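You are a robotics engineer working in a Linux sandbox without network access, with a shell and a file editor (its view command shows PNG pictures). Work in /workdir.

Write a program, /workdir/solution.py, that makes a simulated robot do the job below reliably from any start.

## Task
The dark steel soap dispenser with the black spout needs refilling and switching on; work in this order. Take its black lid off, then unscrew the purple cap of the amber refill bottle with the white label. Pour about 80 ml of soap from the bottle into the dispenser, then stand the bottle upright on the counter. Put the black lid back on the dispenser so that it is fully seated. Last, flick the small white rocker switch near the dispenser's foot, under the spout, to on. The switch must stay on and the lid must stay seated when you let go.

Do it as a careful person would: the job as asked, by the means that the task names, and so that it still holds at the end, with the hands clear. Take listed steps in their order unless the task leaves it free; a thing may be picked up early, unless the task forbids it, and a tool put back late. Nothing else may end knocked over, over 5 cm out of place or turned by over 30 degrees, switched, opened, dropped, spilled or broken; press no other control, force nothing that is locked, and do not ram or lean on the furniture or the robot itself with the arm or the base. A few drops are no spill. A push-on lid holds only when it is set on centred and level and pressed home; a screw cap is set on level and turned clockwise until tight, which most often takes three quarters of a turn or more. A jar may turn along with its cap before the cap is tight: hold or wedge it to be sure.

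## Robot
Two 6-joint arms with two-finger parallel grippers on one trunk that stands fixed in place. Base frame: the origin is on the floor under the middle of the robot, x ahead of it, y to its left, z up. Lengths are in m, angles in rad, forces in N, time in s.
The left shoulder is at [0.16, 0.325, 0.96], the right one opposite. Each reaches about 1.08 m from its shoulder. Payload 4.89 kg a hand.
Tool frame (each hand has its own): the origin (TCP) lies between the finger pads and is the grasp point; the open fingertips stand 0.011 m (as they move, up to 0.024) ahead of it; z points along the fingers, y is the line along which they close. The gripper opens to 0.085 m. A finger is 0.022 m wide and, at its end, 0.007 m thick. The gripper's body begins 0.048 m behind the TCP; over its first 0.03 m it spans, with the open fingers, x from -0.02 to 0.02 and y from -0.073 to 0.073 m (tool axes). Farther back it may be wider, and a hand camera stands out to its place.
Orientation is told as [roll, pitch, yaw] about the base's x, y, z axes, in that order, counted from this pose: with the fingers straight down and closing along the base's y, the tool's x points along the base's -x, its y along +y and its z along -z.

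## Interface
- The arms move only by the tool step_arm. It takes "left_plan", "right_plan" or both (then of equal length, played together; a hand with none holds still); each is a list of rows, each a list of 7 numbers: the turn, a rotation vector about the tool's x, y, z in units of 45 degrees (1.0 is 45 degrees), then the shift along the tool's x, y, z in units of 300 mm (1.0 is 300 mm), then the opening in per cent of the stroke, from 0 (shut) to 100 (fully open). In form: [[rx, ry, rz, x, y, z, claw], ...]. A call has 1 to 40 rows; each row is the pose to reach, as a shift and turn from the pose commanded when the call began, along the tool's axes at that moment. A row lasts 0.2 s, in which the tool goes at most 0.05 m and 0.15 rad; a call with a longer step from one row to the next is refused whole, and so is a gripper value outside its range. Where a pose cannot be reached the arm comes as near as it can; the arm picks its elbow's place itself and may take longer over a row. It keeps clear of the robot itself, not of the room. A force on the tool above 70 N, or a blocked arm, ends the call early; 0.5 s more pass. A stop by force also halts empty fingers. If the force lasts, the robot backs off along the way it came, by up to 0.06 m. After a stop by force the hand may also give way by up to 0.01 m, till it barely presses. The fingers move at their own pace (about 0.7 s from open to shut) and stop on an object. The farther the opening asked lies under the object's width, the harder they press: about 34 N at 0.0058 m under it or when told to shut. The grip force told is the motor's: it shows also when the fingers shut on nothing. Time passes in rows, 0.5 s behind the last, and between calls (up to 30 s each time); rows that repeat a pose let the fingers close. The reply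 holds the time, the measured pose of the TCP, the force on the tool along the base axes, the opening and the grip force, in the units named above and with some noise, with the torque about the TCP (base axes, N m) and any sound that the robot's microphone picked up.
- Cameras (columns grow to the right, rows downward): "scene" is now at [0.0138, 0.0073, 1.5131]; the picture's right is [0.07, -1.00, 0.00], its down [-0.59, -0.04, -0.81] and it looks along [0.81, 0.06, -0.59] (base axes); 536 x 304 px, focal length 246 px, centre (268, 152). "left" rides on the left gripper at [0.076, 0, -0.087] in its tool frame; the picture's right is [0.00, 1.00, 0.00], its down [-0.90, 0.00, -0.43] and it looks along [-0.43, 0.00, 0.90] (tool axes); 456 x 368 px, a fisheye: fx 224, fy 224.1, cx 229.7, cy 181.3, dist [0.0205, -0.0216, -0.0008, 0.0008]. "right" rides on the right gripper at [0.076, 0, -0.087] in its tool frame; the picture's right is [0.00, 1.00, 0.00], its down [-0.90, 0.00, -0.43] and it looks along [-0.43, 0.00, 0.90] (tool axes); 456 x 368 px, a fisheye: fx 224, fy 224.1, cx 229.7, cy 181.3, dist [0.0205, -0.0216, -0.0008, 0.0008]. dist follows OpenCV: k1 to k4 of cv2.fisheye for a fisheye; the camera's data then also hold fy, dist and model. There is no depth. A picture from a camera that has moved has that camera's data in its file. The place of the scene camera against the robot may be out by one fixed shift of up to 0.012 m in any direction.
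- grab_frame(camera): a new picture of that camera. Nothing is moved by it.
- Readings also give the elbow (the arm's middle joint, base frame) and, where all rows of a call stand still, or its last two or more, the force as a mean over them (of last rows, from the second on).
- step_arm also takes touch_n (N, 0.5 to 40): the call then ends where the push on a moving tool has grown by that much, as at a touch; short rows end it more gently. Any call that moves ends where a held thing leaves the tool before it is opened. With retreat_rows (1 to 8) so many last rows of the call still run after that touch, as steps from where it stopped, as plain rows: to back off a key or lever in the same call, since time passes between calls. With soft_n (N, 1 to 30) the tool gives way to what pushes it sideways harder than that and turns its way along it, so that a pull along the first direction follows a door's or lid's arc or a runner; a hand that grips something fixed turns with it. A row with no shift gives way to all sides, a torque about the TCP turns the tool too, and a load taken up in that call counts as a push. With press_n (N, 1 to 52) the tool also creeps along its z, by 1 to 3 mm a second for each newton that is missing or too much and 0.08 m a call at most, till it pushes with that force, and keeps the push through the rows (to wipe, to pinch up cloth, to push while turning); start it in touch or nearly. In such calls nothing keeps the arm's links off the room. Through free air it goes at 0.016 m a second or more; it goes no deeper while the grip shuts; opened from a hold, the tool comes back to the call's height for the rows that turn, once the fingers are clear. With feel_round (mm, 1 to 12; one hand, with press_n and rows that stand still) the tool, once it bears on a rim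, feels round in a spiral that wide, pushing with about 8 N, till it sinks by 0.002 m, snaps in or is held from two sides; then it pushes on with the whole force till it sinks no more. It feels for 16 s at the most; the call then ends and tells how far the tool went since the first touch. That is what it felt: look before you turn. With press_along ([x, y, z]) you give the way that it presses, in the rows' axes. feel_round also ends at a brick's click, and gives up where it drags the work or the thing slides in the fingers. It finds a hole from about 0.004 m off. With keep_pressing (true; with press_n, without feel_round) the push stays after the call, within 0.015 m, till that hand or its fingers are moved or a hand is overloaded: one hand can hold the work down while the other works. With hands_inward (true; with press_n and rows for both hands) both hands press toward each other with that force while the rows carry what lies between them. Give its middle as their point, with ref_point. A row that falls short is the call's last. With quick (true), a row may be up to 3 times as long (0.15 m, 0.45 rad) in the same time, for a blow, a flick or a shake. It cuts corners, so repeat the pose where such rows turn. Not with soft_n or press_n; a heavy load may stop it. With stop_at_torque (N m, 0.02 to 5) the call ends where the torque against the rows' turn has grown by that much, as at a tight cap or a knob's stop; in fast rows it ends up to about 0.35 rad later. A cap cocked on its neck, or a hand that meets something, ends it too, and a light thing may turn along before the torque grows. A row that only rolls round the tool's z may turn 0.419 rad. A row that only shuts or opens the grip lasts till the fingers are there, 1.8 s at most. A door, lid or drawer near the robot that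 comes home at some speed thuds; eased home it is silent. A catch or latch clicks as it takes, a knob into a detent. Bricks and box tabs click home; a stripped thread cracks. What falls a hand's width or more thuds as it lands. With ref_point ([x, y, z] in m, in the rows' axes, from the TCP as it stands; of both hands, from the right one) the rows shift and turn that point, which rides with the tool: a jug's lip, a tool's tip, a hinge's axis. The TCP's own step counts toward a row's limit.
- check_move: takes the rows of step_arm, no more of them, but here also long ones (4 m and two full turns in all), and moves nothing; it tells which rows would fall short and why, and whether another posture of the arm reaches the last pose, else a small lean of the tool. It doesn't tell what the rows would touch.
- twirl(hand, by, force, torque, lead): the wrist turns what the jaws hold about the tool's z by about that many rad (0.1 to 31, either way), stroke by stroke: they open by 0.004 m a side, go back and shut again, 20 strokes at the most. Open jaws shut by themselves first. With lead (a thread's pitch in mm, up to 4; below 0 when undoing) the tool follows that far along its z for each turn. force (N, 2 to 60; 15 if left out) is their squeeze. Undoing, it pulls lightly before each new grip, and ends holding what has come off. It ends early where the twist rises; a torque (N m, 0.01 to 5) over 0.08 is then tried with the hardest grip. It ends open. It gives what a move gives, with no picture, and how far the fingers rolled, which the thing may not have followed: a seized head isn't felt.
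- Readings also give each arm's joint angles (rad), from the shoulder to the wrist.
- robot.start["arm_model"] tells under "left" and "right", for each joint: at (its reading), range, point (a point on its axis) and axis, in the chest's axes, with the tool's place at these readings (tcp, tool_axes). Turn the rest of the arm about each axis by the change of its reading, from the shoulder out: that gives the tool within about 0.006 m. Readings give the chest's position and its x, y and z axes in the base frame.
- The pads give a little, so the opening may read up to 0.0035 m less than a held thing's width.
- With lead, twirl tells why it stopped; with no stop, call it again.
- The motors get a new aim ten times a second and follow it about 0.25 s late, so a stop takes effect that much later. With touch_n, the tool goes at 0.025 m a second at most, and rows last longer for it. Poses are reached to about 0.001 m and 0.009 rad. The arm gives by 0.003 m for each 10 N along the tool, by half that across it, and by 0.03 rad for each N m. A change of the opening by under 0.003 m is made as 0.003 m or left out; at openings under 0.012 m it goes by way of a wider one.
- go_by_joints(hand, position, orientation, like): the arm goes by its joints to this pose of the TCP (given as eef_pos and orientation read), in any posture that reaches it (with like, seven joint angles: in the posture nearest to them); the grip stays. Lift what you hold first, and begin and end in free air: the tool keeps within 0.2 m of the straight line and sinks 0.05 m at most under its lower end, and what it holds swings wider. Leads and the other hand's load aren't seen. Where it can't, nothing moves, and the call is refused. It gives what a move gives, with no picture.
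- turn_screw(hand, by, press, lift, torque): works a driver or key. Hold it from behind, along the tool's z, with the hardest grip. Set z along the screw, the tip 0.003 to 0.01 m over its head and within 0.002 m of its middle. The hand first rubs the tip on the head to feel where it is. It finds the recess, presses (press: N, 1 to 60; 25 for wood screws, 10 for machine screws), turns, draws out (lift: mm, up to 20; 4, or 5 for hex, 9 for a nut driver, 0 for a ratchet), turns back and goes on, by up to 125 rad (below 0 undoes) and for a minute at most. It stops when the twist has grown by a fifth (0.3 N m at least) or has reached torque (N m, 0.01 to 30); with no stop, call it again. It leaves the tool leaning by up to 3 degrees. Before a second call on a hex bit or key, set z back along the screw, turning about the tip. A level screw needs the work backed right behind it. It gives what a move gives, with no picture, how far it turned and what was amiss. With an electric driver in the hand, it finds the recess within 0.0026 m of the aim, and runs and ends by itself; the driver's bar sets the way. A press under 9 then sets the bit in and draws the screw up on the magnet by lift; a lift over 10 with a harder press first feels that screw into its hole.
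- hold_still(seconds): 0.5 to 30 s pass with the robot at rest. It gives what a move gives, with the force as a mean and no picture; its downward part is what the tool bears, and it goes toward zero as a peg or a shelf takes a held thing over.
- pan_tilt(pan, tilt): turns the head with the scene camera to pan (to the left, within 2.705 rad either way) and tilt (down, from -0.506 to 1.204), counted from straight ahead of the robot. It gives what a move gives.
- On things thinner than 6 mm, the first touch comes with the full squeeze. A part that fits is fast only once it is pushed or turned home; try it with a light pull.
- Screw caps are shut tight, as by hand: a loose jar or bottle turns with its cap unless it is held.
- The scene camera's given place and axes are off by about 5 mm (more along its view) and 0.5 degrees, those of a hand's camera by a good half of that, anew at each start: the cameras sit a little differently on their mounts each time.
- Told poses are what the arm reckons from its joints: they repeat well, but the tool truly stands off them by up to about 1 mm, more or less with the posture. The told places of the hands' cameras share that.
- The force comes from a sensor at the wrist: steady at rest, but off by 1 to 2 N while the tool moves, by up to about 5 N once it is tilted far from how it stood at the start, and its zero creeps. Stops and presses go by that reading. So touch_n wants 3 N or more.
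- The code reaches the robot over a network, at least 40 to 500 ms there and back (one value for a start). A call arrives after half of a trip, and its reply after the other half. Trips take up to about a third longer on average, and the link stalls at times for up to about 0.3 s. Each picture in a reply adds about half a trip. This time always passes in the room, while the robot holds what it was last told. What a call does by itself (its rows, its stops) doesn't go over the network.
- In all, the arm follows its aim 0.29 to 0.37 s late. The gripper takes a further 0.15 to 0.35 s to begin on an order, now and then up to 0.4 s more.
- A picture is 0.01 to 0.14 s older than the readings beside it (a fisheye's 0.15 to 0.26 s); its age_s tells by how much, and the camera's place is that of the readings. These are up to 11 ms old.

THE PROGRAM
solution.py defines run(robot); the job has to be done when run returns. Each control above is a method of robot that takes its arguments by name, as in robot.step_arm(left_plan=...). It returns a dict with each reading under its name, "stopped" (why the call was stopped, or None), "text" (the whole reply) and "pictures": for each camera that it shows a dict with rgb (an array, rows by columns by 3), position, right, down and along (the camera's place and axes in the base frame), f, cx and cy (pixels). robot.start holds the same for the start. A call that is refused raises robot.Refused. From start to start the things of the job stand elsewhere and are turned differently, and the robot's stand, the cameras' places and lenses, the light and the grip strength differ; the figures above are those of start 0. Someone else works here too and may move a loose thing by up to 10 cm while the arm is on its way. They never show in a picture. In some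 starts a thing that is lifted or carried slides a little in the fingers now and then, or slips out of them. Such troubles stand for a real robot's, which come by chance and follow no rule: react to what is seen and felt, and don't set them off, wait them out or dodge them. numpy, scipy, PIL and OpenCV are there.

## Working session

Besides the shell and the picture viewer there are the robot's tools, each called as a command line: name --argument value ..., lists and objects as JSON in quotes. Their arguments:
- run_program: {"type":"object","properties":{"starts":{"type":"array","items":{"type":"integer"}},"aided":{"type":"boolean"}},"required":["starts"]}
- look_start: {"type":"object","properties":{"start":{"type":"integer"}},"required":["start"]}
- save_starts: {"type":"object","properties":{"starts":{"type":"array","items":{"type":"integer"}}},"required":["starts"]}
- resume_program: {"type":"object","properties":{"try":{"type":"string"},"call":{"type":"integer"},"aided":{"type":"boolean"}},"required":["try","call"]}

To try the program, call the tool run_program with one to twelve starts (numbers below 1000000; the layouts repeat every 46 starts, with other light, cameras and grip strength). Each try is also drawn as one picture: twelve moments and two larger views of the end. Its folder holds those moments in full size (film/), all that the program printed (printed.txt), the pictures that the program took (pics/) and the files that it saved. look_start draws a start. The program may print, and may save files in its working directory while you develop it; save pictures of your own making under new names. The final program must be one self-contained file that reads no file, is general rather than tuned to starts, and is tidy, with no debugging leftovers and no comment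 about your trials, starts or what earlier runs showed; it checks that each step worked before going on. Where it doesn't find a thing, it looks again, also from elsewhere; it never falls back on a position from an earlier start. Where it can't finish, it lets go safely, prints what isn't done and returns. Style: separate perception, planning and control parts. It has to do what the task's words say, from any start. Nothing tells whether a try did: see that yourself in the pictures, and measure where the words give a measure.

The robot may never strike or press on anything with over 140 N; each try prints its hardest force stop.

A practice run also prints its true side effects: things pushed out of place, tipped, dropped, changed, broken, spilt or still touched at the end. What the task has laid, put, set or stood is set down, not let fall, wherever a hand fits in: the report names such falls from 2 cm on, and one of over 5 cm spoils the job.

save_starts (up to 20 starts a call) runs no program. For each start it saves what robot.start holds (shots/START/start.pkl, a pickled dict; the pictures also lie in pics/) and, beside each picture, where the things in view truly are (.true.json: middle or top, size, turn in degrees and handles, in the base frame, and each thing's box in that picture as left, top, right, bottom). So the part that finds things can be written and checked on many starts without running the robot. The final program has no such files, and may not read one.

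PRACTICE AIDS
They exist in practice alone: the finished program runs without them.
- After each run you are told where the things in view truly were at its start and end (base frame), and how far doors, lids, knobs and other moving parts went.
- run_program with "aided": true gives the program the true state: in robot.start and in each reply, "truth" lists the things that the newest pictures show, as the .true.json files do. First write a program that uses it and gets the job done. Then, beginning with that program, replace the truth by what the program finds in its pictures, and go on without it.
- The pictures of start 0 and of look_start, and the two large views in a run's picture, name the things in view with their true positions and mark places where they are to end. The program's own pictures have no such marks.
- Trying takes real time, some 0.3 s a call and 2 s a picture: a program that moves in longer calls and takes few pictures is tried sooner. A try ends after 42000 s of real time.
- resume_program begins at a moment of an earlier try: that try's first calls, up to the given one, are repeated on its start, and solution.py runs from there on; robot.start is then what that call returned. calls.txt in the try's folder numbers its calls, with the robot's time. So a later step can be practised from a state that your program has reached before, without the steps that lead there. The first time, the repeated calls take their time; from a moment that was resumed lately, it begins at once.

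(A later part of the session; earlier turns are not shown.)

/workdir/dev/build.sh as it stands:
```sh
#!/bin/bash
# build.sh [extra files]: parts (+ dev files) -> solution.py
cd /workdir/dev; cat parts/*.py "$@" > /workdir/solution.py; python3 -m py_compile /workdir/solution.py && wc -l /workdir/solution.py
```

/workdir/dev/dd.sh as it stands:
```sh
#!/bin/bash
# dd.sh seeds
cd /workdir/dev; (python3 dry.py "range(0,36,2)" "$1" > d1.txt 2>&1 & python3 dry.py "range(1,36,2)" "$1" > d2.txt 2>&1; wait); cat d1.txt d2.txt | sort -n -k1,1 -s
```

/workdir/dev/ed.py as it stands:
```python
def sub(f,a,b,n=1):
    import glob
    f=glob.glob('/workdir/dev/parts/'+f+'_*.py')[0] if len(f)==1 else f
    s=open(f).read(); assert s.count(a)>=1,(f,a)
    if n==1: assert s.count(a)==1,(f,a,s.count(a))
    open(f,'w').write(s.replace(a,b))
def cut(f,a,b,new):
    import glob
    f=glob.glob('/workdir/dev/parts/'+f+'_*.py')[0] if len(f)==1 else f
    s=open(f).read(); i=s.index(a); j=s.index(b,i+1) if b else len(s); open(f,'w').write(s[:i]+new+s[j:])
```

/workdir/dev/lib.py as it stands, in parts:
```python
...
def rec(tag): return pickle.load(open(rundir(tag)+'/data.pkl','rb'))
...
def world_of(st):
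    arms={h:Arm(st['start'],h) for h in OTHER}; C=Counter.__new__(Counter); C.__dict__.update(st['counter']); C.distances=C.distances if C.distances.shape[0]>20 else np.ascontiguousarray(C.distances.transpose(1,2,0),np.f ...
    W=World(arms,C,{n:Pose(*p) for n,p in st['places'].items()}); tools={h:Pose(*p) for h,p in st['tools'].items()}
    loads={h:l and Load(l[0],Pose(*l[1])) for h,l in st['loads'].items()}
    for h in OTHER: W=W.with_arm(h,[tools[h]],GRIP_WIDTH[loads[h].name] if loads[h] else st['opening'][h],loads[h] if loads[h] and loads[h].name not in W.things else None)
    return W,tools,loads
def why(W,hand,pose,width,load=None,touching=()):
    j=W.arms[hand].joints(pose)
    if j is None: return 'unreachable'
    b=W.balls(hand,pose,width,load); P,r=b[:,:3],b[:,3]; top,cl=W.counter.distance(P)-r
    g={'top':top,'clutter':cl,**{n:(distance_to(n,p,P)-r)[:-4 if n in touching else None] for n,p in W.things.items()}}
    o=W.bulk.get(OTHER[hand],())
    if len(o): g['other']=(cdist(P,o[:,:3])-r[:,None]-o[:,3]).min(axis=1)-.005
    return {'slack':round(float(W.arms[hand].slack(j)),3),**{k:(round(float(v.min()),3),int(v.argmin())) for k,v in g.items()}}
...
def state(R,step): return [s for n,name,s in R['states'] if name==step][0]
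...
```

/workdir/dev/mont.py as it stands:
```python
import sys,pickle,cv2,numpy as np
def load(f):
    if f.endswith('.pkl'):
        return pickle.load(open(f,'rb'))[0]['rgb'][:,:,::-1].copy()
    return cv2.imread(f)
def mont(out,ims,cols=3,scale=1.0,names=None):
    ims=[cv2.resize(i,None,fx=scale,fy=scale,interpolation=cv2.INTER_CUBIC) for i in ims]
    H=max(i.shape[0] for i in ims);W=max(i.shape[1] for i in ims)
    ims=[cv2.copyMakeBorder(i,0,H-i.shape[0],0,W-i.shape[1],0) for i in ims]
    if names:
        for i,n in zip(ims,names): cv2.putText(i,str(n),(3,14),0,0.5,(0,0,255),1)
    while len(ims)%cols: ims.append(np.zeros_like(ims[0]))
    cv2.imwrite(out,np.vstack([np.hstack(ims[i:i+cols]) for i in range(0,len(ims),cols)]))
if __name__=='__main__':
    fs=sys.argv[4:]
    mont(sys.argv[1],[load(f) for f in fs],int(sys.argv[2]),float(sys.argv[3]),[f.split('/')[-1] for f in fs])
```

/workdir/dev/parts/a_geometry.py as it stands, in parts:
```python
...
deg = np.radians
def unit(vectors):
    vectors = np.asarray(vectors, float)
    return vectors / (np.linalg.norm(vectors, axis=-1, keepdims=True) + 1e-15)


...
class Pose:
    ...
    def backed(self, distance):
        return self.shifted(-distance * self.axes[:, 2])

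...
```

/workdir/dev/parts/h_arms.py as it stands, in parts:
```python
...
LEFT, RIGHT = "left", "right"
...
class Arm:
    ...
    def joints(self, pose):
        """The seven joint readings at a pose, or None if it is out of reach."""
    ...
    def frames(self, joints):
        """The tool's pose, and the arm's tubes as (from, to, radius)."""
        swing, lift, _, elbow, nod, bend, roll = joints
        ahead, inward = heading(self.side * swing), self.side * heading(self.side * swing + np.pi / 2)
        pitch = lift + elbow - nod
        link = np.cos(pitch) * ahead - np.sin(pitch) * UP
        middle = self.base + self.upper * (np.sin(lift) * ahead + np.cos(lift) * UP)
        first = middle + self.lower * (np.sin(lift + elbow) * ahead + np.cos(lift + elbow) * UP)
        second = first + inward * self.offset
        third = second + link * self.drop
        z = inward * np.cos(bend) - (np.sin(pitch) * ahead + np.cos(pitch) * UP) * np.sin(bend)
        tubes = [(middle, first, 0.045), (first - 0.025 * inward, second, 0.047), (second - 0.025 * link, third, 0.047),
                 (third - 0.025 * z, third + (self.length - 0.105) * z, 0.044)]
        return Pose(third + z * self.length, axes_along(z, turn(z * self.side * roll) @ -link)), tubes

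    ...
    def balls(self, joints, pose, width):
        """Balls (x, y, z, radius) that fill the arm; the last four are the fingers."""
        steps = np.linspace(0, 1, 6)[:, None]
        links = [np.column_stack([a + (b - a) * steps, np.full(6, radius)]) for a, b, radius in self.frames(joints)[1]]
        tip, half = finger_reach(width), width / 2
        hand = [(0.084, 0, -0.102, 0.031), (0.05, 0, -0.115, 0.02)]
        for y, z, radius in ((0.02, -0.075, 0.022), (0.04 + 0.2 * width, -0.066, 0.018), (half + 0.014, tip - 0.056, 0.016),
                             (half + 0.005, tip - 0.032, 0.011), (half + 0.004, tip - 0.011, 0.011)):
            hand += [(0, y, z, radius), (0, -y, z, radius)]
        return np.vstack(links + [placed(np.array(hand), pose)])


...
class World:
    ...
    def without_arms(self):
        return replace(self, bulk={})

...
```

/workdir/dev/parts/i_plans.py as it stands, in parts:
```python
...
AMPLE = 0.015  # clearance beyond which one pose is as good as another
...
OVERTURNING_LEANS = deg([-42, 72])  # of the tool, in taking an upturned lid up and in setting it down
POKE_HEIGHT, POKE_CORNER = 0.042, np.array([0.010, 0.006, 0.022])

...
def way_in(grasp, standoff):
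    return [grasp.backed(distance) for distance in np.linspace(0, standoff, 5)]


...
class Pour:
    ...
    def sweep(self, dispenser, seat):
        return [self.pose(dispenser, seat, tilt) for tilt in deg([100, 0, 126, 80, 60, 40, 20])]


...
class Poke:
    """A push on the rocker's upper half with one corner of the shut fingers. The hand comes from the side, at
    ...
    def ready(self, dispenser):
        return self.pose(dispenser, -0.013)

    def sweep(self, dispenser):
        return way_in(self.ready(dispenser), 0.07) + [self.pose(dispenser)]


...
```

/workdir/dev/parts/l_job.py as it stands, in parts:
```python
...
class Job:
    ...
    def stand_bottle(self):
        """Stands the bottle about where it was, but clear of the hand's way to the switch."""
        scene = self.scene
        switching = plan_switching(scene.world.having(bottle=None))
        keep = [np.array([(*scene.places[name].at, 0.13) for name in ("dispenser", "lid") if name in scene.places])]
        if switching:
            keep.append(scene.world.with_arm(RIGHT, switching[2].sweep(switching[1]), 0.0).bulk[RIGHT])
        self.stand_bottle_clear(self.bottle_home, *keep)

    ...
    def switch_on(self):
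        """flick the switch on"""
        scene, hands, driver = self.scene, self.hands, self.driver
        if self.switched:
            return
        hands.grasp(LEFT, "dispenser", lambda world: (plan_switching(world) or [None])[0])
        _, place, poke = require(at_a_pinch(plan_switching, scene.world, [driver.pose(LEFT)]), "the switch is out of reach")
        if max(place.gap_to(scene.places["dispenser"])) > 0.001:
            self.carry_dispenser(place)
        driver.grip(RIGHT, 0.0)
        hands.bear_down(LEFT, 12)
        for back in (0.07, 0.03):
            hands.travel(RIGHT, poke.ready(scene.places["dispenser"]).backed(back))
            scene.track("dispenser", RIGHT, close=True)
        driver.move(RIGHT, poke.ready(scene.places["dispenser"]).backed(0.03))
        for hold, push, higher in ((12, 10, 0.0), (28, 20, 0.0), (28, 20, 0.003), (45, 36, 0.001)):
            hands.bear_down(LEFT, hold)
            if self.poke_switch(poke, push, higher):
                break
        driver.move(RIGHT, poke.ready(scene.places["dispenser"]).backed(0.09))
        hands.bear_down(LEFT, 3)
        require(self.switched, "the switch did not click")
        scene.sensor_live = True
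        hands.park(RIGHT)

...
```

run_program --starts '[19,22,23,24,25,29]' --aided true

```text
start 19: the program ran to its end; ended at 408 s after 202 calls; force stops 0; side effects: none; picture: runs/033_start19/film.png
truly, at the start (base frame, m): sensor soap dispenser middle [0.782, 0.145, 0.961], turned 71.0 degrees; soap refill bottle middle [0.772, -0.054, 0.974], turned -69.0 degrees; counter top [0.98, -0.38, 0.875], turned -180.0 degrees
truly, at the end (base frame, m): sensor soap dispenser middle [0.784, 0.142, 0.961], turned 69.0 degrees; soap refill bottle middle [0.728, -0.414, 0.974], turned -99.0 degrees; counter top [0.98, -0.38, 0.875], turned -180.0 degrees; dispenser lid middle [0.749, 0.155, 1.032], turned 69.0 degrees; water jug middle [0.782, 0.428, 0.945], turned 20.0 degrees; bottle cap middle [0.65, 0.09, 0.883], turned -176.0 degrees
truly, parts that move: care chest top drawer slides from 0 (shut) to 360 (open) mm: 0 at the start, 0 to 0 on the way, 0 at the end; care chest middle drawer slides from 0 (shut) to 360 (open) mm: 0 at the start, 0 to 0 on the way, 0 at the end; hair dryer switch slides from 0 (shut) to 22 (open) mm: 0 at the start, 0 to 0 on the way, 0 at the end; flosser dial turns from 0 (shut) to 160 (open) degrees: 0 at the start, 0 to 0 on the way, 0 at the end; makeup chest top drawer slides from 0 (shut) to 360 (open) mm: 0 at the start, 0 to 0 on the way, 0 at the end; dispenser switch turns from -9 (shut) to 9 (open) degrees: -9 at the start, -9 to 9 on the way, 9 at the end; roller switch turns from -9 (shut) to 9 (open) degrees: -9 at the start, -9 to -9 on the way, -9 at the end; makeup chest middle drawer slides from 0 (shut) to 360 (open) mm: 0 at the start, 0 to 0 on the way, 0 at the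 end

start 22: the program ran to its end; ended at 381 s after 183 calls; force stops 0; side effects: none; picture: runs/033_start22/film.png
truly, at the start (base frame, m): sensor soap dispenser middle [0.802, 0.154, 0.961], turned 28.0 degrees; soap refill bottle middle [0.791, -0.137, 0.974], turned 66.0 degrees; counter top [1.03, -0.33, 0.875], turned 180.0 degrees; bottle cap middle [0.791, -0.137, 1.068], turned 66.0 degrees; dispenser lid middle [0.785, 0.187, 1.032], turned 28.0 degrees
truly, at the end (base frame, m): sensor soap dispenser middle [0.801, 0.155, 0.961], turned 28.0 degrees; soap refill bottle middle [0.809, -0.14, 0.974], turned 65.0 degrees; counter top [1.03, -0.33, 0.875], turned 180.0 degrees; dispenser lid middle [0.784, 0.188, 1.032], turned 29.0 degrees; water jug middle [0.832, 0.478, 0.945], turned 20.0 degrees; bottle cap middle [0.796, 0.314, 0.883], turned 142.0 degrees
truly, parts that move: care chest top drawer slides from 0 (shut) to 360 (open) mm: 0 at the start, 0 to 0 on the way, 0 at the end; dispenser switch turns from -9 (shut) to 9 (open) degrees: -9 at the start, -9 to 9 on the way, 9 at the end; care chest middle drawer slides from 0 (shut) to 360 (open) mm: 0 at the start, 0 to 0 on the way, 0 at the end; hair dryer switch slides from 0 (shut) to 22 (open) mm: 0 at the start, 0 to 0 on the way, 0 at the end; flosser dial turns from 0 (shut) to 160 (open) degrees: 0 at the start, 0 to 0 on the way, 0 at the end; jet button slides from 0 (shut) to 3 (open) mm: -0 at the start, -0 to -0 on the way, -0 at the end; makeup chest top drawer slides from 0 (shut) to 360 (open) mm: 0 at the start, 0 to 0 on the way, 0 at the end; makeup chest middle drawer slides from 0 (shut) to 360 (open) mm: 0 at the start, 0 to 0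 on the way, 0 at the end

start 23: the program ran to its end; ended at 368 s after 206 calls; force stops 0; side effects: none; picture: runs/033_start23/film.png
truly, at the start (base frame, m): sensor soap dispenser middle [0.866, 0.141, 0.961], turned 45.0 degrees; soap refill bottle middle [0.722, -0.021, 0.974], turned -13.0 degrees; counter top [1.03, -0.38, 0.875], turned 180.0 degrees; bottle cap middle [0.722, -0.021, 1.068], turned -13.0 degrees
truly, at the end (base frame, m): sensor soap dispenser middle [0.866, 0.142, 0.961], turned 45.0 degrees; soap refill bottle middle [0.883, -0.102, 0.974], turned -23.0 degrees; counter top [1.03, -0.38, 0.875], turned 180.0 degrees; dispenser lid middle [0.84, 0.169, 1.032], turned 44.0 degrees; water jug middle [0.832, 0.428, 0.945], turned 20.0 degrees; bottle cap middle [0.749, 0.138, 0.883], turned -123.0 degrees
truly, parts that move: care chest top drawer slides from 0 (shut) to 360 (open) mm: 0 at the start, 0 to 0 on the way, 0 at the end; makeup chest top drawer slides from 0 (shut) to 360 (open) mm: 0 at the start, 0 to 0 on the way, 0 at the end; care chest middle drawer slides from 0 (shut) to 360 (open) mm: 0 at the start, 0 to 0 on the way, 0 at the end; roller switch turns from -9 (shut) to 9 (open) degrees: -9 at the start, -9 to -9 on the way, -9 at the end; dispenser switch turns from -9 (shut) to 9 (open) degrees: -9 at the start, -9 to 9 on the way, 9 at the end; flosser dial turns from 0 (shut) to 160 (open) degrees: 0 at the start, 0 to 0 on the way, 0 at the end; jet button slides from 0 (shut) to 3 (open) mm: -0 at the start, -0 to -0 on the way, -0 at the end; hair dryer switch slides from 0 (shut) to 22 (open) mm: 0 at the start, 0 to 0 on the way, 0 at the end

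start 24: the program ran to its end; ended at 446 s after 216 calls; force stops 0; side effects: none; picture: runs/033_start24/film.png
truly, at the start (base frame, m): sensor soap dispenser middle [0.846, 0.196, 0.961], turned -34.0 degrees; soap refill bottle middle [0.838, -0.293, 0.974], turned -23.0 degrees; counter top [1.03, -0.33, 0.875], turned 180.0 degrees
truly, at the end (base frame, m): sensor soap dispenser middle [0.845, 0.195, 0.961], turned -34.0 degrees; soap refill bottle middle [0.836, -0.295, 0.974], turned -24.0 degrees; counter top [1.03, -0.33, 0.875], turned 180.0 degrees; dispenser lid middle [0.865, 0.226, 1.032], turned -35.0 degrees; water jug middle [0.832, 0.478, 0.945], turned 20.0 degrees; bottle cap middle [0.752, 0.183, 0.883], turned -20.0 degrees
truly, parts that move: care chest top drawer slides from 0 (shut) to 360 (open) mm: 0 at the start, 0 to 0 on the way, 0 at the end; hair dryer switch slides from 0 (shut) to 22 (open) mm: 0 at the start, 0 to 0 on the way, 0 at the end; flosser dial turns from 0 (shut) to 160 (open) degrees: 0 at the start, 0 to 0 on the way, 0 at the end; care chest middle drawer slides from 0 (shut) to 360 (open) mm: 0 at the start, 0 to 0 on the way, 0 at the end; dispenser switch turns from -9 (shut) to 9 (open) degrees: -9 at the start, -9 to 9 on the way, 9 at the end; roller switch turns from -9 (shut) to 9 (open) degrees: -9 at the start, -9 to -9 on the way, -9 at the end; jet button slides from 0 (shut) to 3 (open) mm: -0 at the start, -0 to -0 on the way, -0 at the end; makeup chest top drawer slides from 0 (shut) to 360 (open) mm: 0 at the start, 0 to 0 on the way, 0 at the end

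start 25: the program ran to its end; ended at 390 s after 216 calls; force stops 0; side effects: none; picture: runs/033_start25/film.png
truly, at the start (base frame, m): sensor soap dispenser middle [0.962, 0.262, 0.961], turned 40.0 degrees; soap refill bottle middle [0.928, -0.247, 0.974], turned 153.0 degrees; counter top [1.08, -0.33, 0.875], turned -180.0 degrees
truly, at the end (base frame, m): sensor soap dispenser middle [0.961, 0.262, 0.961], turned 40.0 degrees; soap refill bottle middle [0.93, -0.247, 0.974], turned 153.0 degrees; counter top [1.08, -0.33, 0.875], turned -180.0 degrees; dispenser lid middle [0.937, 0.291, 1.032], turned 40.0 degrees; bottle cap middle [0.748, 0.461, 0.883], turned 66.0 degrees; water jug middle [0.882, 0.478, 0.945], turned 20.0 degrees
truly, parts that move: care chest top drawer slides from 0 (shut) to 360 (open) mm: 0 at the start, 0 to 0 on the way, 0 at the end; jet button slides from 0 (shut) to 3 (open) mm: -0 at the start, -0 to -0 on the way, -0 at the end; flosser dial turns from 0 (shut) to 160 (open) degrees: 0 at the start, 0 to 0 on the way, 0 at the end; hair dryer switch slides from 0 (shut) to 22 (open) mm: 0 at the start, 0 to 0 on the way, 0 at the end; care chest middle drawer slides from 0 (shut) to 360 (open) mm: 0 at the start, 0 to 0 on the way, 0 at the end; dispenser switch turns from -9 (shut) to 9 (open) degrees: -9 at the start, -9 to 9 on the way, 9 at the end; makeup chest top drawer slides from 0 (shut) to 360 (open) mm: 0 at the start, 0 to 0 on the way, 0 at the end; makeup chest middle drawer slides from 0 (shut) to 360 (open) mm: 0 at the start, 0 to 0 on the way, 0 at the end

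start 29: the program ran to its end; ended at 386 s after 202 calls; force stops 0; side effects: none; picture: runs/033_start29/film.png
truly, at the start (base frame, m): sensor soap dispenser middle [0.791, 0.109, 0.961], turned 37.0 degrees; soap refill bottle middle [0.746, -0.193, 0.974], turned -141.0 degrees; counter top [1.03, -0.33, 0.875], turned -180.0 degrees
truly, at the end (base frame, m): sensor soap dispenser middle [0.79, 0.111, 0.961], turned 37.0 degrees; soap refill bottle middle [0.806, -0.153, 0.974], turned -140.0 degrees; counter top [1.03, -0.33, 0.875], turned -180.0 degrees; dispenser lid middle [0.768, 0.141, 1.032], turned 34.0 degrees; water jug middle [0.832, 0.478, 0.945], turned 20.0 degrees
truly, parts that move: care chest top drawer slides from 0 (shut) to 360 (open) mm: 0 at the start, 0 to 0 on the way, 0 at the end; care chest middle drawer slides from 0 (shut) to 360 (open) mm: 0 at the start, 0 to 0 on the way, 0 at the end; hair dryer switch slides from 0 (shut) to 22 (open) mm: 0 at the start, 0 to 0 on the way, 0 at the end; flosser dial turns from 0 (shut) to 160 (open) degrees: 0 at the start, 0 to 0 on the way, 0 at the end; jet button slides from 0 (shut) to 3 (open) mm: -0 at the start, -0 to -0 on the way, -0 at the end; makeup chest top drawer slides from 0 (shut) to 360 (open) mm: 0 at the start, 0 to 0 on the way, 0 at the end; makeup chest middle drawer slides from 0 (shut) to 360 (open) mm: 0 at the start, 0 to 0 on the way, 0 at the end; dispenser switch turns from -9 (shut) to 9 (open) degrees: -9 at the start, -9 to 9 on the way, 9 at the end
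```

```bash
cd /workdir/dev && ./lg.sh 033
```

```text
#### 033_start19
|find_t@0|take_l@12|unscre@43 gauge 31.6 2.0 v24|pour_s@94 tipped 125.0 gauge 0.0 0.0 v51|seat_l@129 snap|switch@164 carried disp to [0.0, 0.0, 0.0] -15.0 click poke -65.0 10 0.0 True
[190 383] moved soap refill bottle [-1.0, -5.0, 1.0] -99.0 -99.0
[193 388] moved soap refill bottle [1.0, 5.0, -1.0] -99.0 -99.0|put_di@193 carried disp to [0.0, 0.0, 0.0] 0.0
#### 033_start22
|find_t@0|take_l@12
[38 75] SLID lid [-3.9, -0.1, 7.3] 0.5 s 0.60
[38 75] load lid v16 s 0.60 sh 0.93 w 0.0667 err [-0.8, 1.8, -5.8] yaw -0.8 lean 0.2 seat [-15.2, -0.5, 30.0]
[40 76] load lid v17 s 0.69 sh 0.94 w 0.0667 err [-1.1, 1.8, -5.4] yaw -1.4 lean 0.4 seat [-15.2, -0.5, 30.0]|unscre@47 gauge 33.2 13.8 v20
[80 180] SLID cap [0.2, 0.0, -3.9] 0.0 s 0.65|pour_s@85 tipped 122.4 gauge 15.5 0.9 v46|seat_l@117
[134 293] track dispenser left v55 s 0.18 sh 0.94 err [-1.7, -0.2, 1.1] yaw 0.9 lean 0.0 2.5s snap|switch@155 click poke -65.0 10 0.0 True|put_di@179
#### 033_start23
|find_t@0|take_l@12|unscre@62 gauge 31.6 6.6 v27|pour_s@105 tipped 125.0 gauge 27.0 1.9 v56|seat_l@144
[163 295] SLID lid [-0.4, 0.0, 5.6] 3.1 s 0.75 snap|switch@178 click poke -72.0 10 0.0 True|put_di@202
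#### 033_start24
|find_t@0|take_l@12 carried disp to [-1.0, -31.0, 0.0] 45.0
[58 110] SLID lid [-1.9, -0.2, 1.7] 2.3 s 0.63|unscre@67 gauge 30.8 5.0 v28|pour_s@112 tipped 125.0 gauge 13.5 0.6 v56|seat_l@149
[166 352] track dispenser left v65 s 0.32 sh 1.00 err [1.0, -1.4, 1.8] yaw 0.2 lean 0.0 2.5s snap|switch@184 click poke -65.0 10 0.0 True|put_di@207 carried disp to [0.0, 0.0, 0.0] 0.0
#### 033_start25
|find_t@0|take_l@12 carried disp to [-121.0, -28.0, 0.0] -45.0|unscre@63 gauge 32.2 10.8 v23|pour_s@98 tipped 125.0 gauge 12.0 1.2 v48|seat_l@130
[147 277] about dispenser left v55 0.40 -> 0.40 [-2.0, -1.0, -1.0]
[147 277] track dispenser left v57 s 0.22 sh 1.00 err [-0.4, 0.5, -0.0] yaw 1.2 lean 0.0 2.6s snap|switch@165 poke -65.0 10 0.0 False click poke -65.0 20 0.0 True|put_di@197 carried disp to [-2.0, -3.0, 0.0] -0.0
#### 033_start29
|find_t@0|take_l@12|unscre@43 gauge 33.2 2.7 v24|pour_s@95 tipped 122.6 gauge 1.0 0.0 v54|seat_l@136
[153 307] about dispenser left v61 0.41 -> 0.41 [-2.0, -1.0, -0.0]
[153 307] track dispenser left v63 s 0.10 sh 1.00 err [0.4, 0.4, 0.5] yaw -0.1 lean 0.0 2.9s snap|switch@174 click poke -65.0 10 0.0 True|put_di@198
```

```bash
cd /workdir/dev && sed -n '/== switch_on/,$p' ../runs/033_start19/log.txt | cut -c1-170; sed -n 178,196p ../runs/033_start19/calls.txt | cut -c1-150; cat > x5.py <<'E'
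exec(open('lib.py').read())
R=rec('033_start19')
W,tools,loads=world_of(state(R,'put_dispenser_back'))
d=W.things['dispenser']; poke=Poke(deg(-65)); print(d.at,d.yaw,W.things['bottle'].at)
for back in (0,.03,.05,.07,.09):
    p=poke.ready(d).backed(back); print(back,why(W.without_arms(),RIGHT,p,0.0,touching=['dispenser']))
p=poke.ready(d).backed(.09)
for t in W.arms[RIGHT].frames(W.arms[RIGHT].joints(p))[1]: print(t)
print(W.arms[RIGHT].joints(p))
E
python3 x5.py
```

```text
[164 337] == switch_on
[166 338] track dispenser left v64 s 0.63 sh 1.00 err [-0.6, 0.7, -1.1] yaw -0.6 lean 0.0 
[168 341] track dispenser left v65 s 0.65 sh 0.94 err [-0.7, 0.8, -1.1] yaw -0.6 lean 0.0 
[170 344] track dispenser left v66 s 0.68 sh 0.73 err [-0.8, 0.8, -1.1] yaw -0.5 lean 0.0 
[172 349] close left dispenser 0.0719 z [0.0, 0.0, -1.0] x [-0.94, 0.33, 0.0] F [1.7, 0.6, 2.6]
[173 349]    moved sensor soap dispenser [0.0, 0.0, 7.0] 71.0 71.0
[173 349]    moved dispenser lid [0.0, 1.0, 7.0] 71.0 71.0
[174 350] load dispenser v67 s 0.66 sh 0.58 w 0.0719 err [-1.1, 0.9, 0.6] yaw -0.2 lean 0.1 seat [2.6, -0.2, 132.7]
[176 353] load dispenser v68 s 0.72 sh 0.59 w 0.0719 err [-1.6, -0.2, 0.6] yaw 0.7 lean 0.2 seat [3.0, -0.3, 132.5]
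[177 356] set down left [0.745, 0.157, 0.874] -35.0 F [0.1, 0.1, -1.7] 0.6s
[177 356] carried disp to [0.0, 0.0, 0.0] -15.0
[180 362] bear 12 [-2.7, -0.1, 9.7] 1008.3
[182 368] track dispenser right v69 s 0.62 sh 0.77 err [1.1, -1.5, -1.0] yaw 0.7 lean 0.0 
[184 370] track dispenser right v70 s 0.63 sh 0.61 err [1.1, -1.4, -1.0] yaw 0.7 lean 0.0 
[186 373] bear 12 [0.5, 0.2, 11.4] 1007.4
[188 381]     step_arm stopped in row 25 (right hand): the force on the tool changed by as much as was asked; the ['heard: click'] 
[189 383] poke -65.0 10 0.0 True
[190 383]    moved soap refill bottle [-1.0, -5.0, 1.0] -99.0 -99.0
[192 388] bear 3 [1.6, 0.8, 2.3] 1006.5
[193 388]    moved soap refill bottle [1.0, 5.0, -1.0] -99.0 -99.0
[193 393] == put_dispenser_back
[195 395] load dispenser v71 s 0.60 sh 0.56 w 0.0719 err [-0.7, 0.5, 1.2] yaw 1.5 lean 0.1 seat [2.5, -0.2, 130.7]
[197 397] load dispenser v72 s 0.64 sh 0.56 w 0.0719 err [-0.8, 0.8, 0.7] yaw 1.7 lean 0.3 seat [2.8, -0.1, 130.2]
[198 400] set down left [0.747, 0.155, 0.874] -20.0 F [0.3, 0.7, -1.2] 0.7s
[198 400] carried disp to [0.0, 0.0, 0.0] 0.0
[201 404] track dispenser left v73 s 0.63 sh 1.00 err [-0.9, -0.0, -1.0] yaw -0.0 lean 0.0 
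178 359.2 s step_arm
179 361.0 s step_arm
180 362.4 s step_arm
181 367.7 s step_arm
182 368.0 s grab_frame
183 369.7 s step_arm
184 370.0 s grab_frame
185 371.6 s step_arm
186 373.0 s step_arm
187 375.6 s step_arm
188 381.3 s step_arm
189 383.0 s step_arm
190 385.0 s step_arm
191 386.4 s step_arm
192 387.7 s step_arm
193 392.8 s step_arm
194 394.6 s step_arm
195 394.9 s grab_frame
196 396.9 s step_arm
[0.7473 0.1551 0.874 ] -0.5991038114758781 [ 0.7279 -0.4142  0.8739]
0 {'slack': 0.023, 'top': (0.021, 23), 'clutter': (0.042, 28), 'cap': (0.081, 29), 'bottle': (0.071, 3), 'dispenser': (0.034, 31)}
0.03 {'slack': 0.024, 'top': (0.028, 23), 'clutter': (0.04, 28), 'cap': (0.094, 29), 'bottle': (0.052, 4), 'dispenser': (0.063, 31)}
0.05 {'slack': 0.022, 'top': (0.033, 23), 'clutter': (0.045, 28), 'cap': (0.106, 29), 'bottle': (0.033, 4), 'dispenser': (0.081, 31)}
0.07 {'slack': 0.02, 'top': (0.037, 23), 'clutter': (0.048, 28), 'cap': (0.119, 29), 'bottle': (0.015, 4), 'dispenser': (0.099, 31)}
0.09 {'slack': 0.018, 'top': (0.042, 23), 'clutter': (0.051, 28), 'cap': (0.126, 35), 'bottle': (-0.003, 4), 'dispenser': (0.116, 30)}
(array([ 0.4302, -0.383 ,  1.1654]), array([ 0.8083, -0.3451,  1.0693]), 0.045)
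(array([ 0.8108, -0.3699,  1.0693]), array([ 0.7949, -0.2117,  1.0693]), 0.047)
(array([ 0.8105, -0.2102,  1.0887]), array([ 0.7325, -0.218 ,  0.9916]), 0.047)
(array([ 0.7275, -0.2418,  0.9975]), array([ 0.7597, -0.0876,  0.9592]), 0.044)
[ 0.1     1.0668  0.      0.7518 -0.4316 -0.3855 -0.8701]
```

View /workdir/runs/033_start19/film.png

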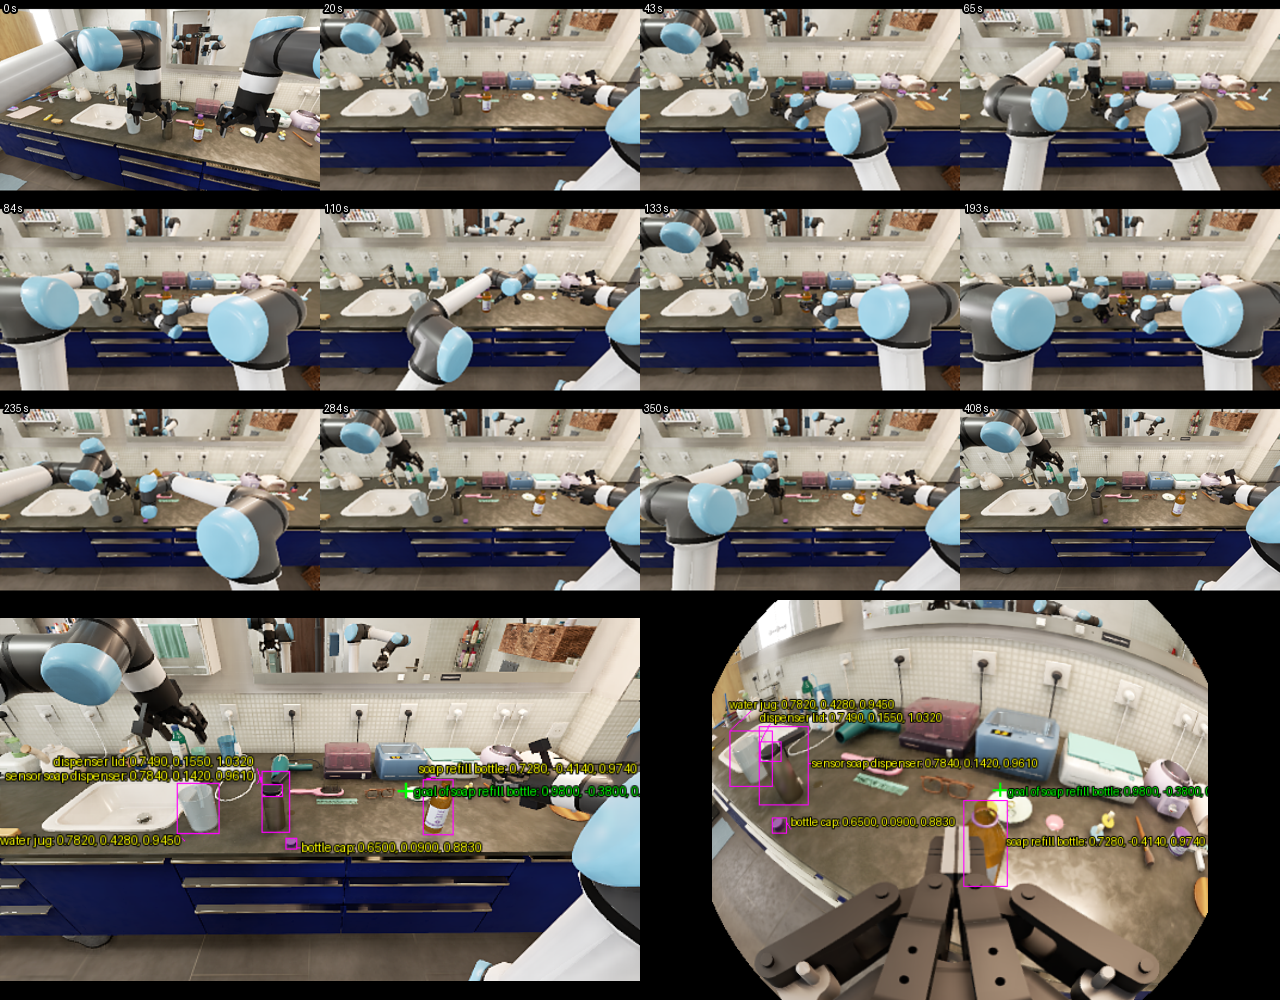

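```bash
cd /workdir/dev && cat > x6.py <<'E'
exec(open('ed.py').read())
sub('h','''        steps = np.linspace(0, 1, 6)[:, None]
        links = [np.column_stack([a + (b - a) * steps, np.full(6, radius)]) for a, b, radius in self.frames(joints)[1]]
''','''        links = [np.linspace([*a, radius], [*b, radius], count) for (a, b, radius), count in zip(self.frames(joints)[1], (13, 6, 6, 6))]
''')
sub('i','POKE_HEIGHT, POKE_CORNER = 0.042, np.array([0.010, 0.006, 0.022])','POKE_HEIGHT, POKE_STANDOFF, POKE_CORNER = 0.042, 0.07, np.array([0.010, 0.006, 0.022])')
sub('i','way_in(self.ready(dispenser), 0.07)','way_in(self.ready(dispenser), POKE_STANDOFF)')
sub('l','for back in (0.07, 0.03):','for back in (POKE_STANDOFF, 0.03):')
sub('l','.backed(0.09))','.backed(POKE_STANDOFF))')
sub('l','switching[2].sweep(switching[1]), 0.0).bulk[RIGHT])','switching[2].sweep(switching[1]), 0.0).bulk[RIGHT] + [0, 0, 0, AMPLE])')
E
python3 x6.py; python3 x5.py | head -6; time Q=300 ./dd.sh "range(0,4)"
```

```text
[0.7473 0.1551 0.874 ] -0.5991038114758781 [ 0.7279 -0.4142  0.8739]
0 {'slack': 0.023, 'top': (0.021, 30), 'clutter': (0.042, 35), 'cap': (0.081, 36), 'bottle': (0.069, 8), 'dispenser': (0.034, 38)}
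0.03 {'slack': 0.024, 'top': (0.028, 30), 'clutter': (0.04, 35), 'cap': (0.094, 36), 'bottle': (0.047, 8), 'dispenser': (0.063, 38)}
0.05 {'slack': 0.022, 'top': (0.033, 30), 'clutter': (0.045, 35), 'cap': (0.106, 36), 'bottle': (0.03, 9), 'dispenser': (0.081, 38)}
0.07 {'slack': 0.02, 'top': (0.037, 30), 'clutter': (0.048, 35), 'cap': (0.119, 36), 'bottle': (0.013, 9), 'dispenser': (0.099, 38)}
0.09 {'slack': 0.018, 'top': (0.042, 30), 'clutter': (0.051, 35), 'cap': (0.126, 42), 'bottle': (-0.001, 9), 'dispenser': (0.116, 37)}
10 3 891  d(7,-0) NUDGE dispenser [0.06 0.02] SETBACK no room to reach the dispenser ['grasp', 'approach'] |take d(7,90) |unsc b(31,21) |pour b(31,-11) |seat |swit d(0,-45) poke-65 |put_ d(13,-30) AWAY [0.   0.25] 
real	3m28.342s
user	5m37.493s
sys	0m0.620s
```

```bash
cd /workdir/dev && cat > x6.py <<'E'
exec(open('ed.py').read())
sub('h','tubes = [(middle, first, 0.045),','tubes = [(middle, first - 0.01 * unit(first - middle), 0.058),')
E
python3 x6.py; python3 x5.py | sed -n 5,6p; time Q=300 ./dd.sh "range(0,4)"
```

```text
0.07 {'slack': 0.02, 'top': (0.037, 30), 'clutter': (0.048, 35), 'cap': (0.119, 36), 'bottle': (0.001, 9), 'dispenser': (0.099, 38)}
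0.09 {'slack': 0.018, 'top': (0.042, 30), 'clutter': (0.051, 35), 'cap': (0.126, 42), 'bottle': (-0.015, 10), 'dispenser': (0.116, 37)}
10 3 891  d(7,-0) NUDGE dispenser [0.06 0.02] SETBACK no room to reach the dispenser ['grasp', 'approach'] |take d(7,90) |unsc b(31,21) |pour b(31,-11) |seat |swit d(0,-45) poke-65 |put_ d(13,-30) AWAY [0.   0.25] 
26 2 869  d(0,45) |unsc d(3,1) b(39,27) 10s |pour b(32,-29) |seat |swit poke65 |put_ NUDGE dispenser [0.04 0.07] d(11,-46) 
real	5m29.864s
user	8m25.173s
sys	0m0.668s
```

```bash
cd /workdir/dev && ./build.sh wrap.py
```

```text
2269 /workdir/solution.py
```

run_program --starts '[30,31,32,33,34,35]' --aided true

```text
start 30: the program ran to its end; ended at 312 s after 176 calls; force stops 0; side effects: none; picture: runs/034_start30/film.png
truly, at the start (base frame, m): sensor soap dispenser middle [0.824, 0.122, 0.961], turned -159.0 degrees; soap refill bottle middle [0.809, -0.06, 0.974], turned 160.0 degrees; counter top [1.03, -0.38, 0.875], turned 180.0 degrees; bottle cap middle [0.809, -0.06, 1.068], turned 160.0 degrees
truly, at the end (base frame, m): sensor soap dispenser middle [0.826, 0.12, 0.961], turned -159.0 degrees; soap refill bottle middle [0.792, -0.098, 0.974], turned 158.0 degrees; counter top [1.03, -0.38, 0.875], turned 180.0 degrees; water jug middle [0.832, 0.428, 0.945], turned 20.0 degrees; dispenser lid middle [0.839, 0.085, 1.032], turned -157.0 degrees; bottle cap middle [0.732, 0.117, 0.883], turned 55.0 degrees
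truly, parts that move: care chest top drawer slides from 0 (shut) to 360 (open) mm: 0 at the start, 0 to 0 on the way, 0 at the end; care chest middle drawer slides from 0 (shut) to 360 (open) mm: 0 at the start, 0 to 0 on the way, 0 at the end; dispenser switch turns from -9 (shut) to 9 (open) degrees: -9 at the start, -9 to 9 on the way, 9 at the end; flosser dial turns from 0 (shut) to 160 (open) degrees: 0 at the start, 0 to 0 on the way, 0 at the end; hair dryer switch slides from 0 (shut) to 22 (open) mm: 0 at the start, 0 to 0 on the way, 0 at the end; makeup chest top drawer slides from 0 (shut) to 360 (open) mm: 0 at the start, 0 to 0 on the way, 0 at the end; roller switch turns from -9 (shut) to 9 (open) degrees: -9 at the start, -9 to -9 on the way, -9 at the end; makeup chest middle drawer slides from 0 (shut) to 360 (open) mm: 0 at the start, 0 to 0 on the way, 0 at the end

start 31: the program ran to its end; ended at 461 s after 198 calls; force stops 0; side effects: none; picture: runs/034_start31/film.png
truly, at the start (base frame, m): sensor soap dispenser middle [0.857, 0.132, 0.961], turned -153.0 degrees; soap refill bottle middle [0.774, -0.301, 0.974], turned 172.0 degrees; counter top [1.08, -0.33, 0.875], turned 180.0 degrees; bottle cap middle [0.774, -0.301, 1.068], turned 172.0 degrees
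truly, at the end (base frame, m): sensor soap dispenser middle [0.858, 0.129, 0.961], turned -153.0 degrees; soap refill bottle middle [0.778, -0.3, 0.974], turned 174.0 degrees; counter top [1.08, -0.33, 0.875], turned 180.0 degrees; dispenser lid middle [0.875, 0.096, 1.032], turned -153.0 degrees; water jug middle [0.882, 0.478, 0.945], turned 20.0 degrees; bottle cap middle [0.851, 0.275, 0.883], turned -94.0 degrees
truly, parts that move: makeup chest top drawer slides from 0 (shut) to 360 (open) mm: 0 at the start, 0 to 0 on the way, 0 at the end; makeup chest middle drawer slides from 0 (shut) to 360 (open) mm: 0 at the start, 0 to 0 on the way, 0 at the end; cleaner lid turns from 0 (shut) to 100 (open) degrees: -0 at the start, -0 to -0 on the way, -0 at the end; roller switch turns from -9 (shut) to 9 (open) degrees: -9 at the start, -9 to -9 on the way, -9 at the end; care chest top drawer slides from 0 (shut) to 360 (open) mm: 0 at the start, 0 to 0 on the way, 0 at the end; care chest middle drawer slides from 0 (shut) to 360 (open) mm: 0 at the start, 0 to 0 on the way, 0 at the end; roller set lid turns from 0 (shut) to 100 (open) degrees: -0 at the start, -0 to -0 on the way, -0 at the end; hair dryer switch slides from 0 (shut) to 22 (open) mm: 0 at the start, 0 to 0 on the way, 0 at the end

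start 32: the program ran to its end; ended at 354 s after 199 calls; force stops 0; side effects: none; picture: runs/034_start32/film.png
truly, at the start (base frame, m): sensor soap dispenser middle [0.737, 0.165, 0.961], turned -62.0 degrees; soap refill bottle middle [0.651, -0.078, 0.974], turned 15.0 degrees; counter top [0.98, -0.38, 0.875], turned -180.0 degrees; bottle cap middle [0.651, -0.078, 1.068], turned 15.0 degrees
truly, at the end (base frame, m): sensor soap dispenser middle [0.741, 0.165, 0.961], turned -63.0 degrees; soap refill bottle middle [0.712, -0.419, 0.974], turned -15.0 degrees; counter top [0.98, -0.38, 0.875], turned -180.0 degrees; dispenser lid middle [0.774, 0.181, 1.032], turned -65.0 degrees; water jug middle [0.782, 0.428, 0.945], turned 20.0 degrees; bottle cap middle [0.655, 0.231, 0.883], turned 87.0 degrees; silver ring middle [0.916, -0.428, 0.882], turned 180.0 degrees
truly, parts that move: dispenser switch turns from -9 (shut) to 9 (open) degrees: -9 at the start, -9 to 9 on the way, 9 at the end; makeup chest top drawer slides from 0 (shut) to 360 (open) mm: 0 at the start, 0 to 0 on the way, 0 at the end; care chest top drawer slides from 0 (shut) to 360 (open) mm: 0 at the start, 0 to 0 on the way, 0 at the end; roller switch turns from -9 (shut) to 9 (open) degrees: -9 at the start, -9 to -9 on the way, -9 at the end; roller set lid turns from 0 (shut) to 100 (open) degrees: -0 at the start, -0 to -0 on the way, -0 at the end; care chest middle drawer slides from 0 (shut) to 360 (open) mm: 0 at the start, 0 to 0 on the way, 0 at the end; hair dryer switch slides from 0 (shut) to 22 (open) mm: 0 at the start, 0 to 0 on the way, 0 at the end; flosser dial turns from 0 (shut) to 160 (open) degrees: 0 at the start, 0 to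 0 on the way, 0 at the end

start 33: the program ran to its end; ended at 470 s after 241 calls; force stops 0; side effects: none; picture: runs/034_start33/film.png
truly, at the start (base frame, m): sensor soap dispenser middle [0.806, 0.183, 0.961], turned -111.0 degrees; soap refill bottle middle [0.865, -0.225, 0.974], turned -68.0 degrees; counter top [1.03, -0.38, 0.875], turned 180.0 degrees
truly, at the end (base frame, m): sensor soap dispenser middle [0.808, 0.183, 0.961], turned -112.0 degrees; soap refill bottle middle [0.869, -0.221, 0.974], turned 179.0 degrees; counter top [1.03, -0.38, 0.875], turned 180.0 degrees; dispenser lid middle [0.843, 0.169, 1.032], turned -110.0 degrees; water jug middle [0.832, 0.428, 0.945], turned 20.0 degrees; bottle cap middle [0.724, 0.123, 0.883], turned 88.0 degrees
truly, parts that move: care chest top drawer slides from 0 (shut) to 360 (open) mm: 0 at the start, 0 to 0 on the way, 0 at the end; care chest middle drawer slides from 0 (shut) to 360 (open) mm: 0 at the start, 0 to 0 on the way, 0 at the end; dispenser switch turns from -9 (shut) to 9 (open) degrees: -9 at the start, -9 to 9 on the way, 9 at the end; hair dryer switch slides from 0 (shut) to 22 (open) mm: 0 at the start, 0 to 0 on the way, 0 at the end; flosser dial turns from 0 (shut) to 160 (open) degrees: 0 at the start, 0 to 0 on the way, 0 at the end; jet button slides from 0 (shut) to 3 (open) mm: -0 at the start, -0 to -0 on the way, -0 at the end; makeup chest top drawer slides from 0 (shut) to 360 (open) mm: 0 at the start, 0 to 0 on the way, 0 at the end; makeup chest middle drawer slides from 0 (shut) to 360 (open) mm: 0 at the start, 0 to 0 on the way, 0 at the end

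start 34: the program ran to its end; ended at 396 s after 192 calls; force stops 0; side effects: none; picture: runs/034_start34/film.png
truly, at the start (base frame, m): sensor soap dispenser middle [0.737, 0.155, 0.961], turned -128.0 degrees; soap refill bottle middle [0.688, 0.002, 0.974], turned 179.0 degrees; counter top [1.03, -0.33, 0.875], turned -180.0 degrees; bottle cap middle [0.688, 0.002, 1.068], turned 178.0 degrees; dispenser lid middle [0.766, 0.132, 1.032], turned -128.0 degrees
truly, at the end (base frame, m): sensor soap dispenser middle [0.738, 0.155, 0.961], turned -129.0 degrees; soap refill bottle middle [0.726, -0.059, 0.974], turned 172.0 degrees; counter top [1.03, -0.33, 0.875], turned -180.0 degrees; dispenser lid middle [0.767, 0.132, 1.032], turned -127.0 degrees; water jug middle [0.832, 0.478, 0.945], turned 20.0 degrees; bottle cap middle [0.807, 0.22, 0.883], turned -116.0 degrees
truly, parts that move: makeup chest top drawer slides from 0 (shut) to 360 (open) mm: 0 at the start, 0 to 0 on the way, 0 at the end; care chest top drawer slides from 0 (shut) to 360 (open) mm: 0 at the start, 0 to 0 on the way, 0 at the end; dispenser switch turns from -9 (shut) to 9 (open) degrees: -9 at the start, -9 to 9 on the way, 9 at the end; roller switch turns from -9 (shut) to 9 (open) degrees: -9 at the start, -9 to -9 on the way, -9 at the end; care chest middle drawer slides from 0 (shut) to 360 (open) mm: 0 at the start, 0 to 0 on the way, 0 at the end; hair dryer switch slides from 0 (shut) to 22 (open) mm: 0 at the start, 0 to 0 on the way, 0 at the end; flosser dial turns from 0 (shut) to 160 (open) degrees: 0 at the start, 0 to 0 on the way, 0 at the end; roller set lid turns from 0 (shut) to 100 (open) degrees: -0 at the start,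 -0 to -0 on the way, -0 at the end

start 35: the program ran to its end; ended at 366 s after 176 calls; force stops 0; side effects: none; picture: runs/034_start35/film.png
truly, at the start (base frame, m): sensor soap dispenser middle [0.735, 0.156, 0.961], turned -154.0 degrees; soap refill bottle middle [0.766, -0.067, 0.974], turned 179.0 degrees; counter top [0.98, -0.38, 0.875], turned 180.0 degrees; bottle cap middle [0.766, -0.067, 1.068], turned 179.0 degrees
truly, at the end (base frame, m): sensor soap dispenser middle [0.737, 0.155, 0.961], turned -154.0 degrees; soap refill bottle middle [0.764, -0.069, 0.974], turned 180.0 degrees; counter top [0.98, -0.38, 0.875], turned 180.0 degrees; dispenser lid middle [0.753, 0.121, 1.032], turned -156.0 degrees; water jug middle [0.782, 0.428, 0.945], turned 20.0 degrees
truly, parts that move: care chest top drawer slides from 0 (shut) to 360 (open) mm: 0 at the start, 0 to 0 on the way, 0 at the end; care chest middle drawer slides from 0 (shut) to 360 (open) mm: 0 at the start, 0 to 0 on the way, 0 at the end; dispenser switch turns from -9 (shut) to 9 (open) degrees: -9 at the start, -9 to 9 on the way, 9 at the end; flosser dial turns from 0 (shut) to 160 (open) degrees: 0 at the start, 0 to 0 on the way, 0 at the end; hair dryer switch slides from 0 (shut) to 22 (open) mm: 0 at the start, 0 to 0 on the way, 0 at the end; jet button slides from 0 (shut) to 3 (open) mm: -0 at the start, -0 to -0 on the way, -0 at the end; makeup chest top drawer slides from 0 (shut) to 360 (open) mm: 0 at the start, 0 to 0 on the way, 0 at the end; roller switch turns from -9 (shut) to 9 (open) degrees: -9 at the start, -9 to -9 on the way, -9 at the end
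```

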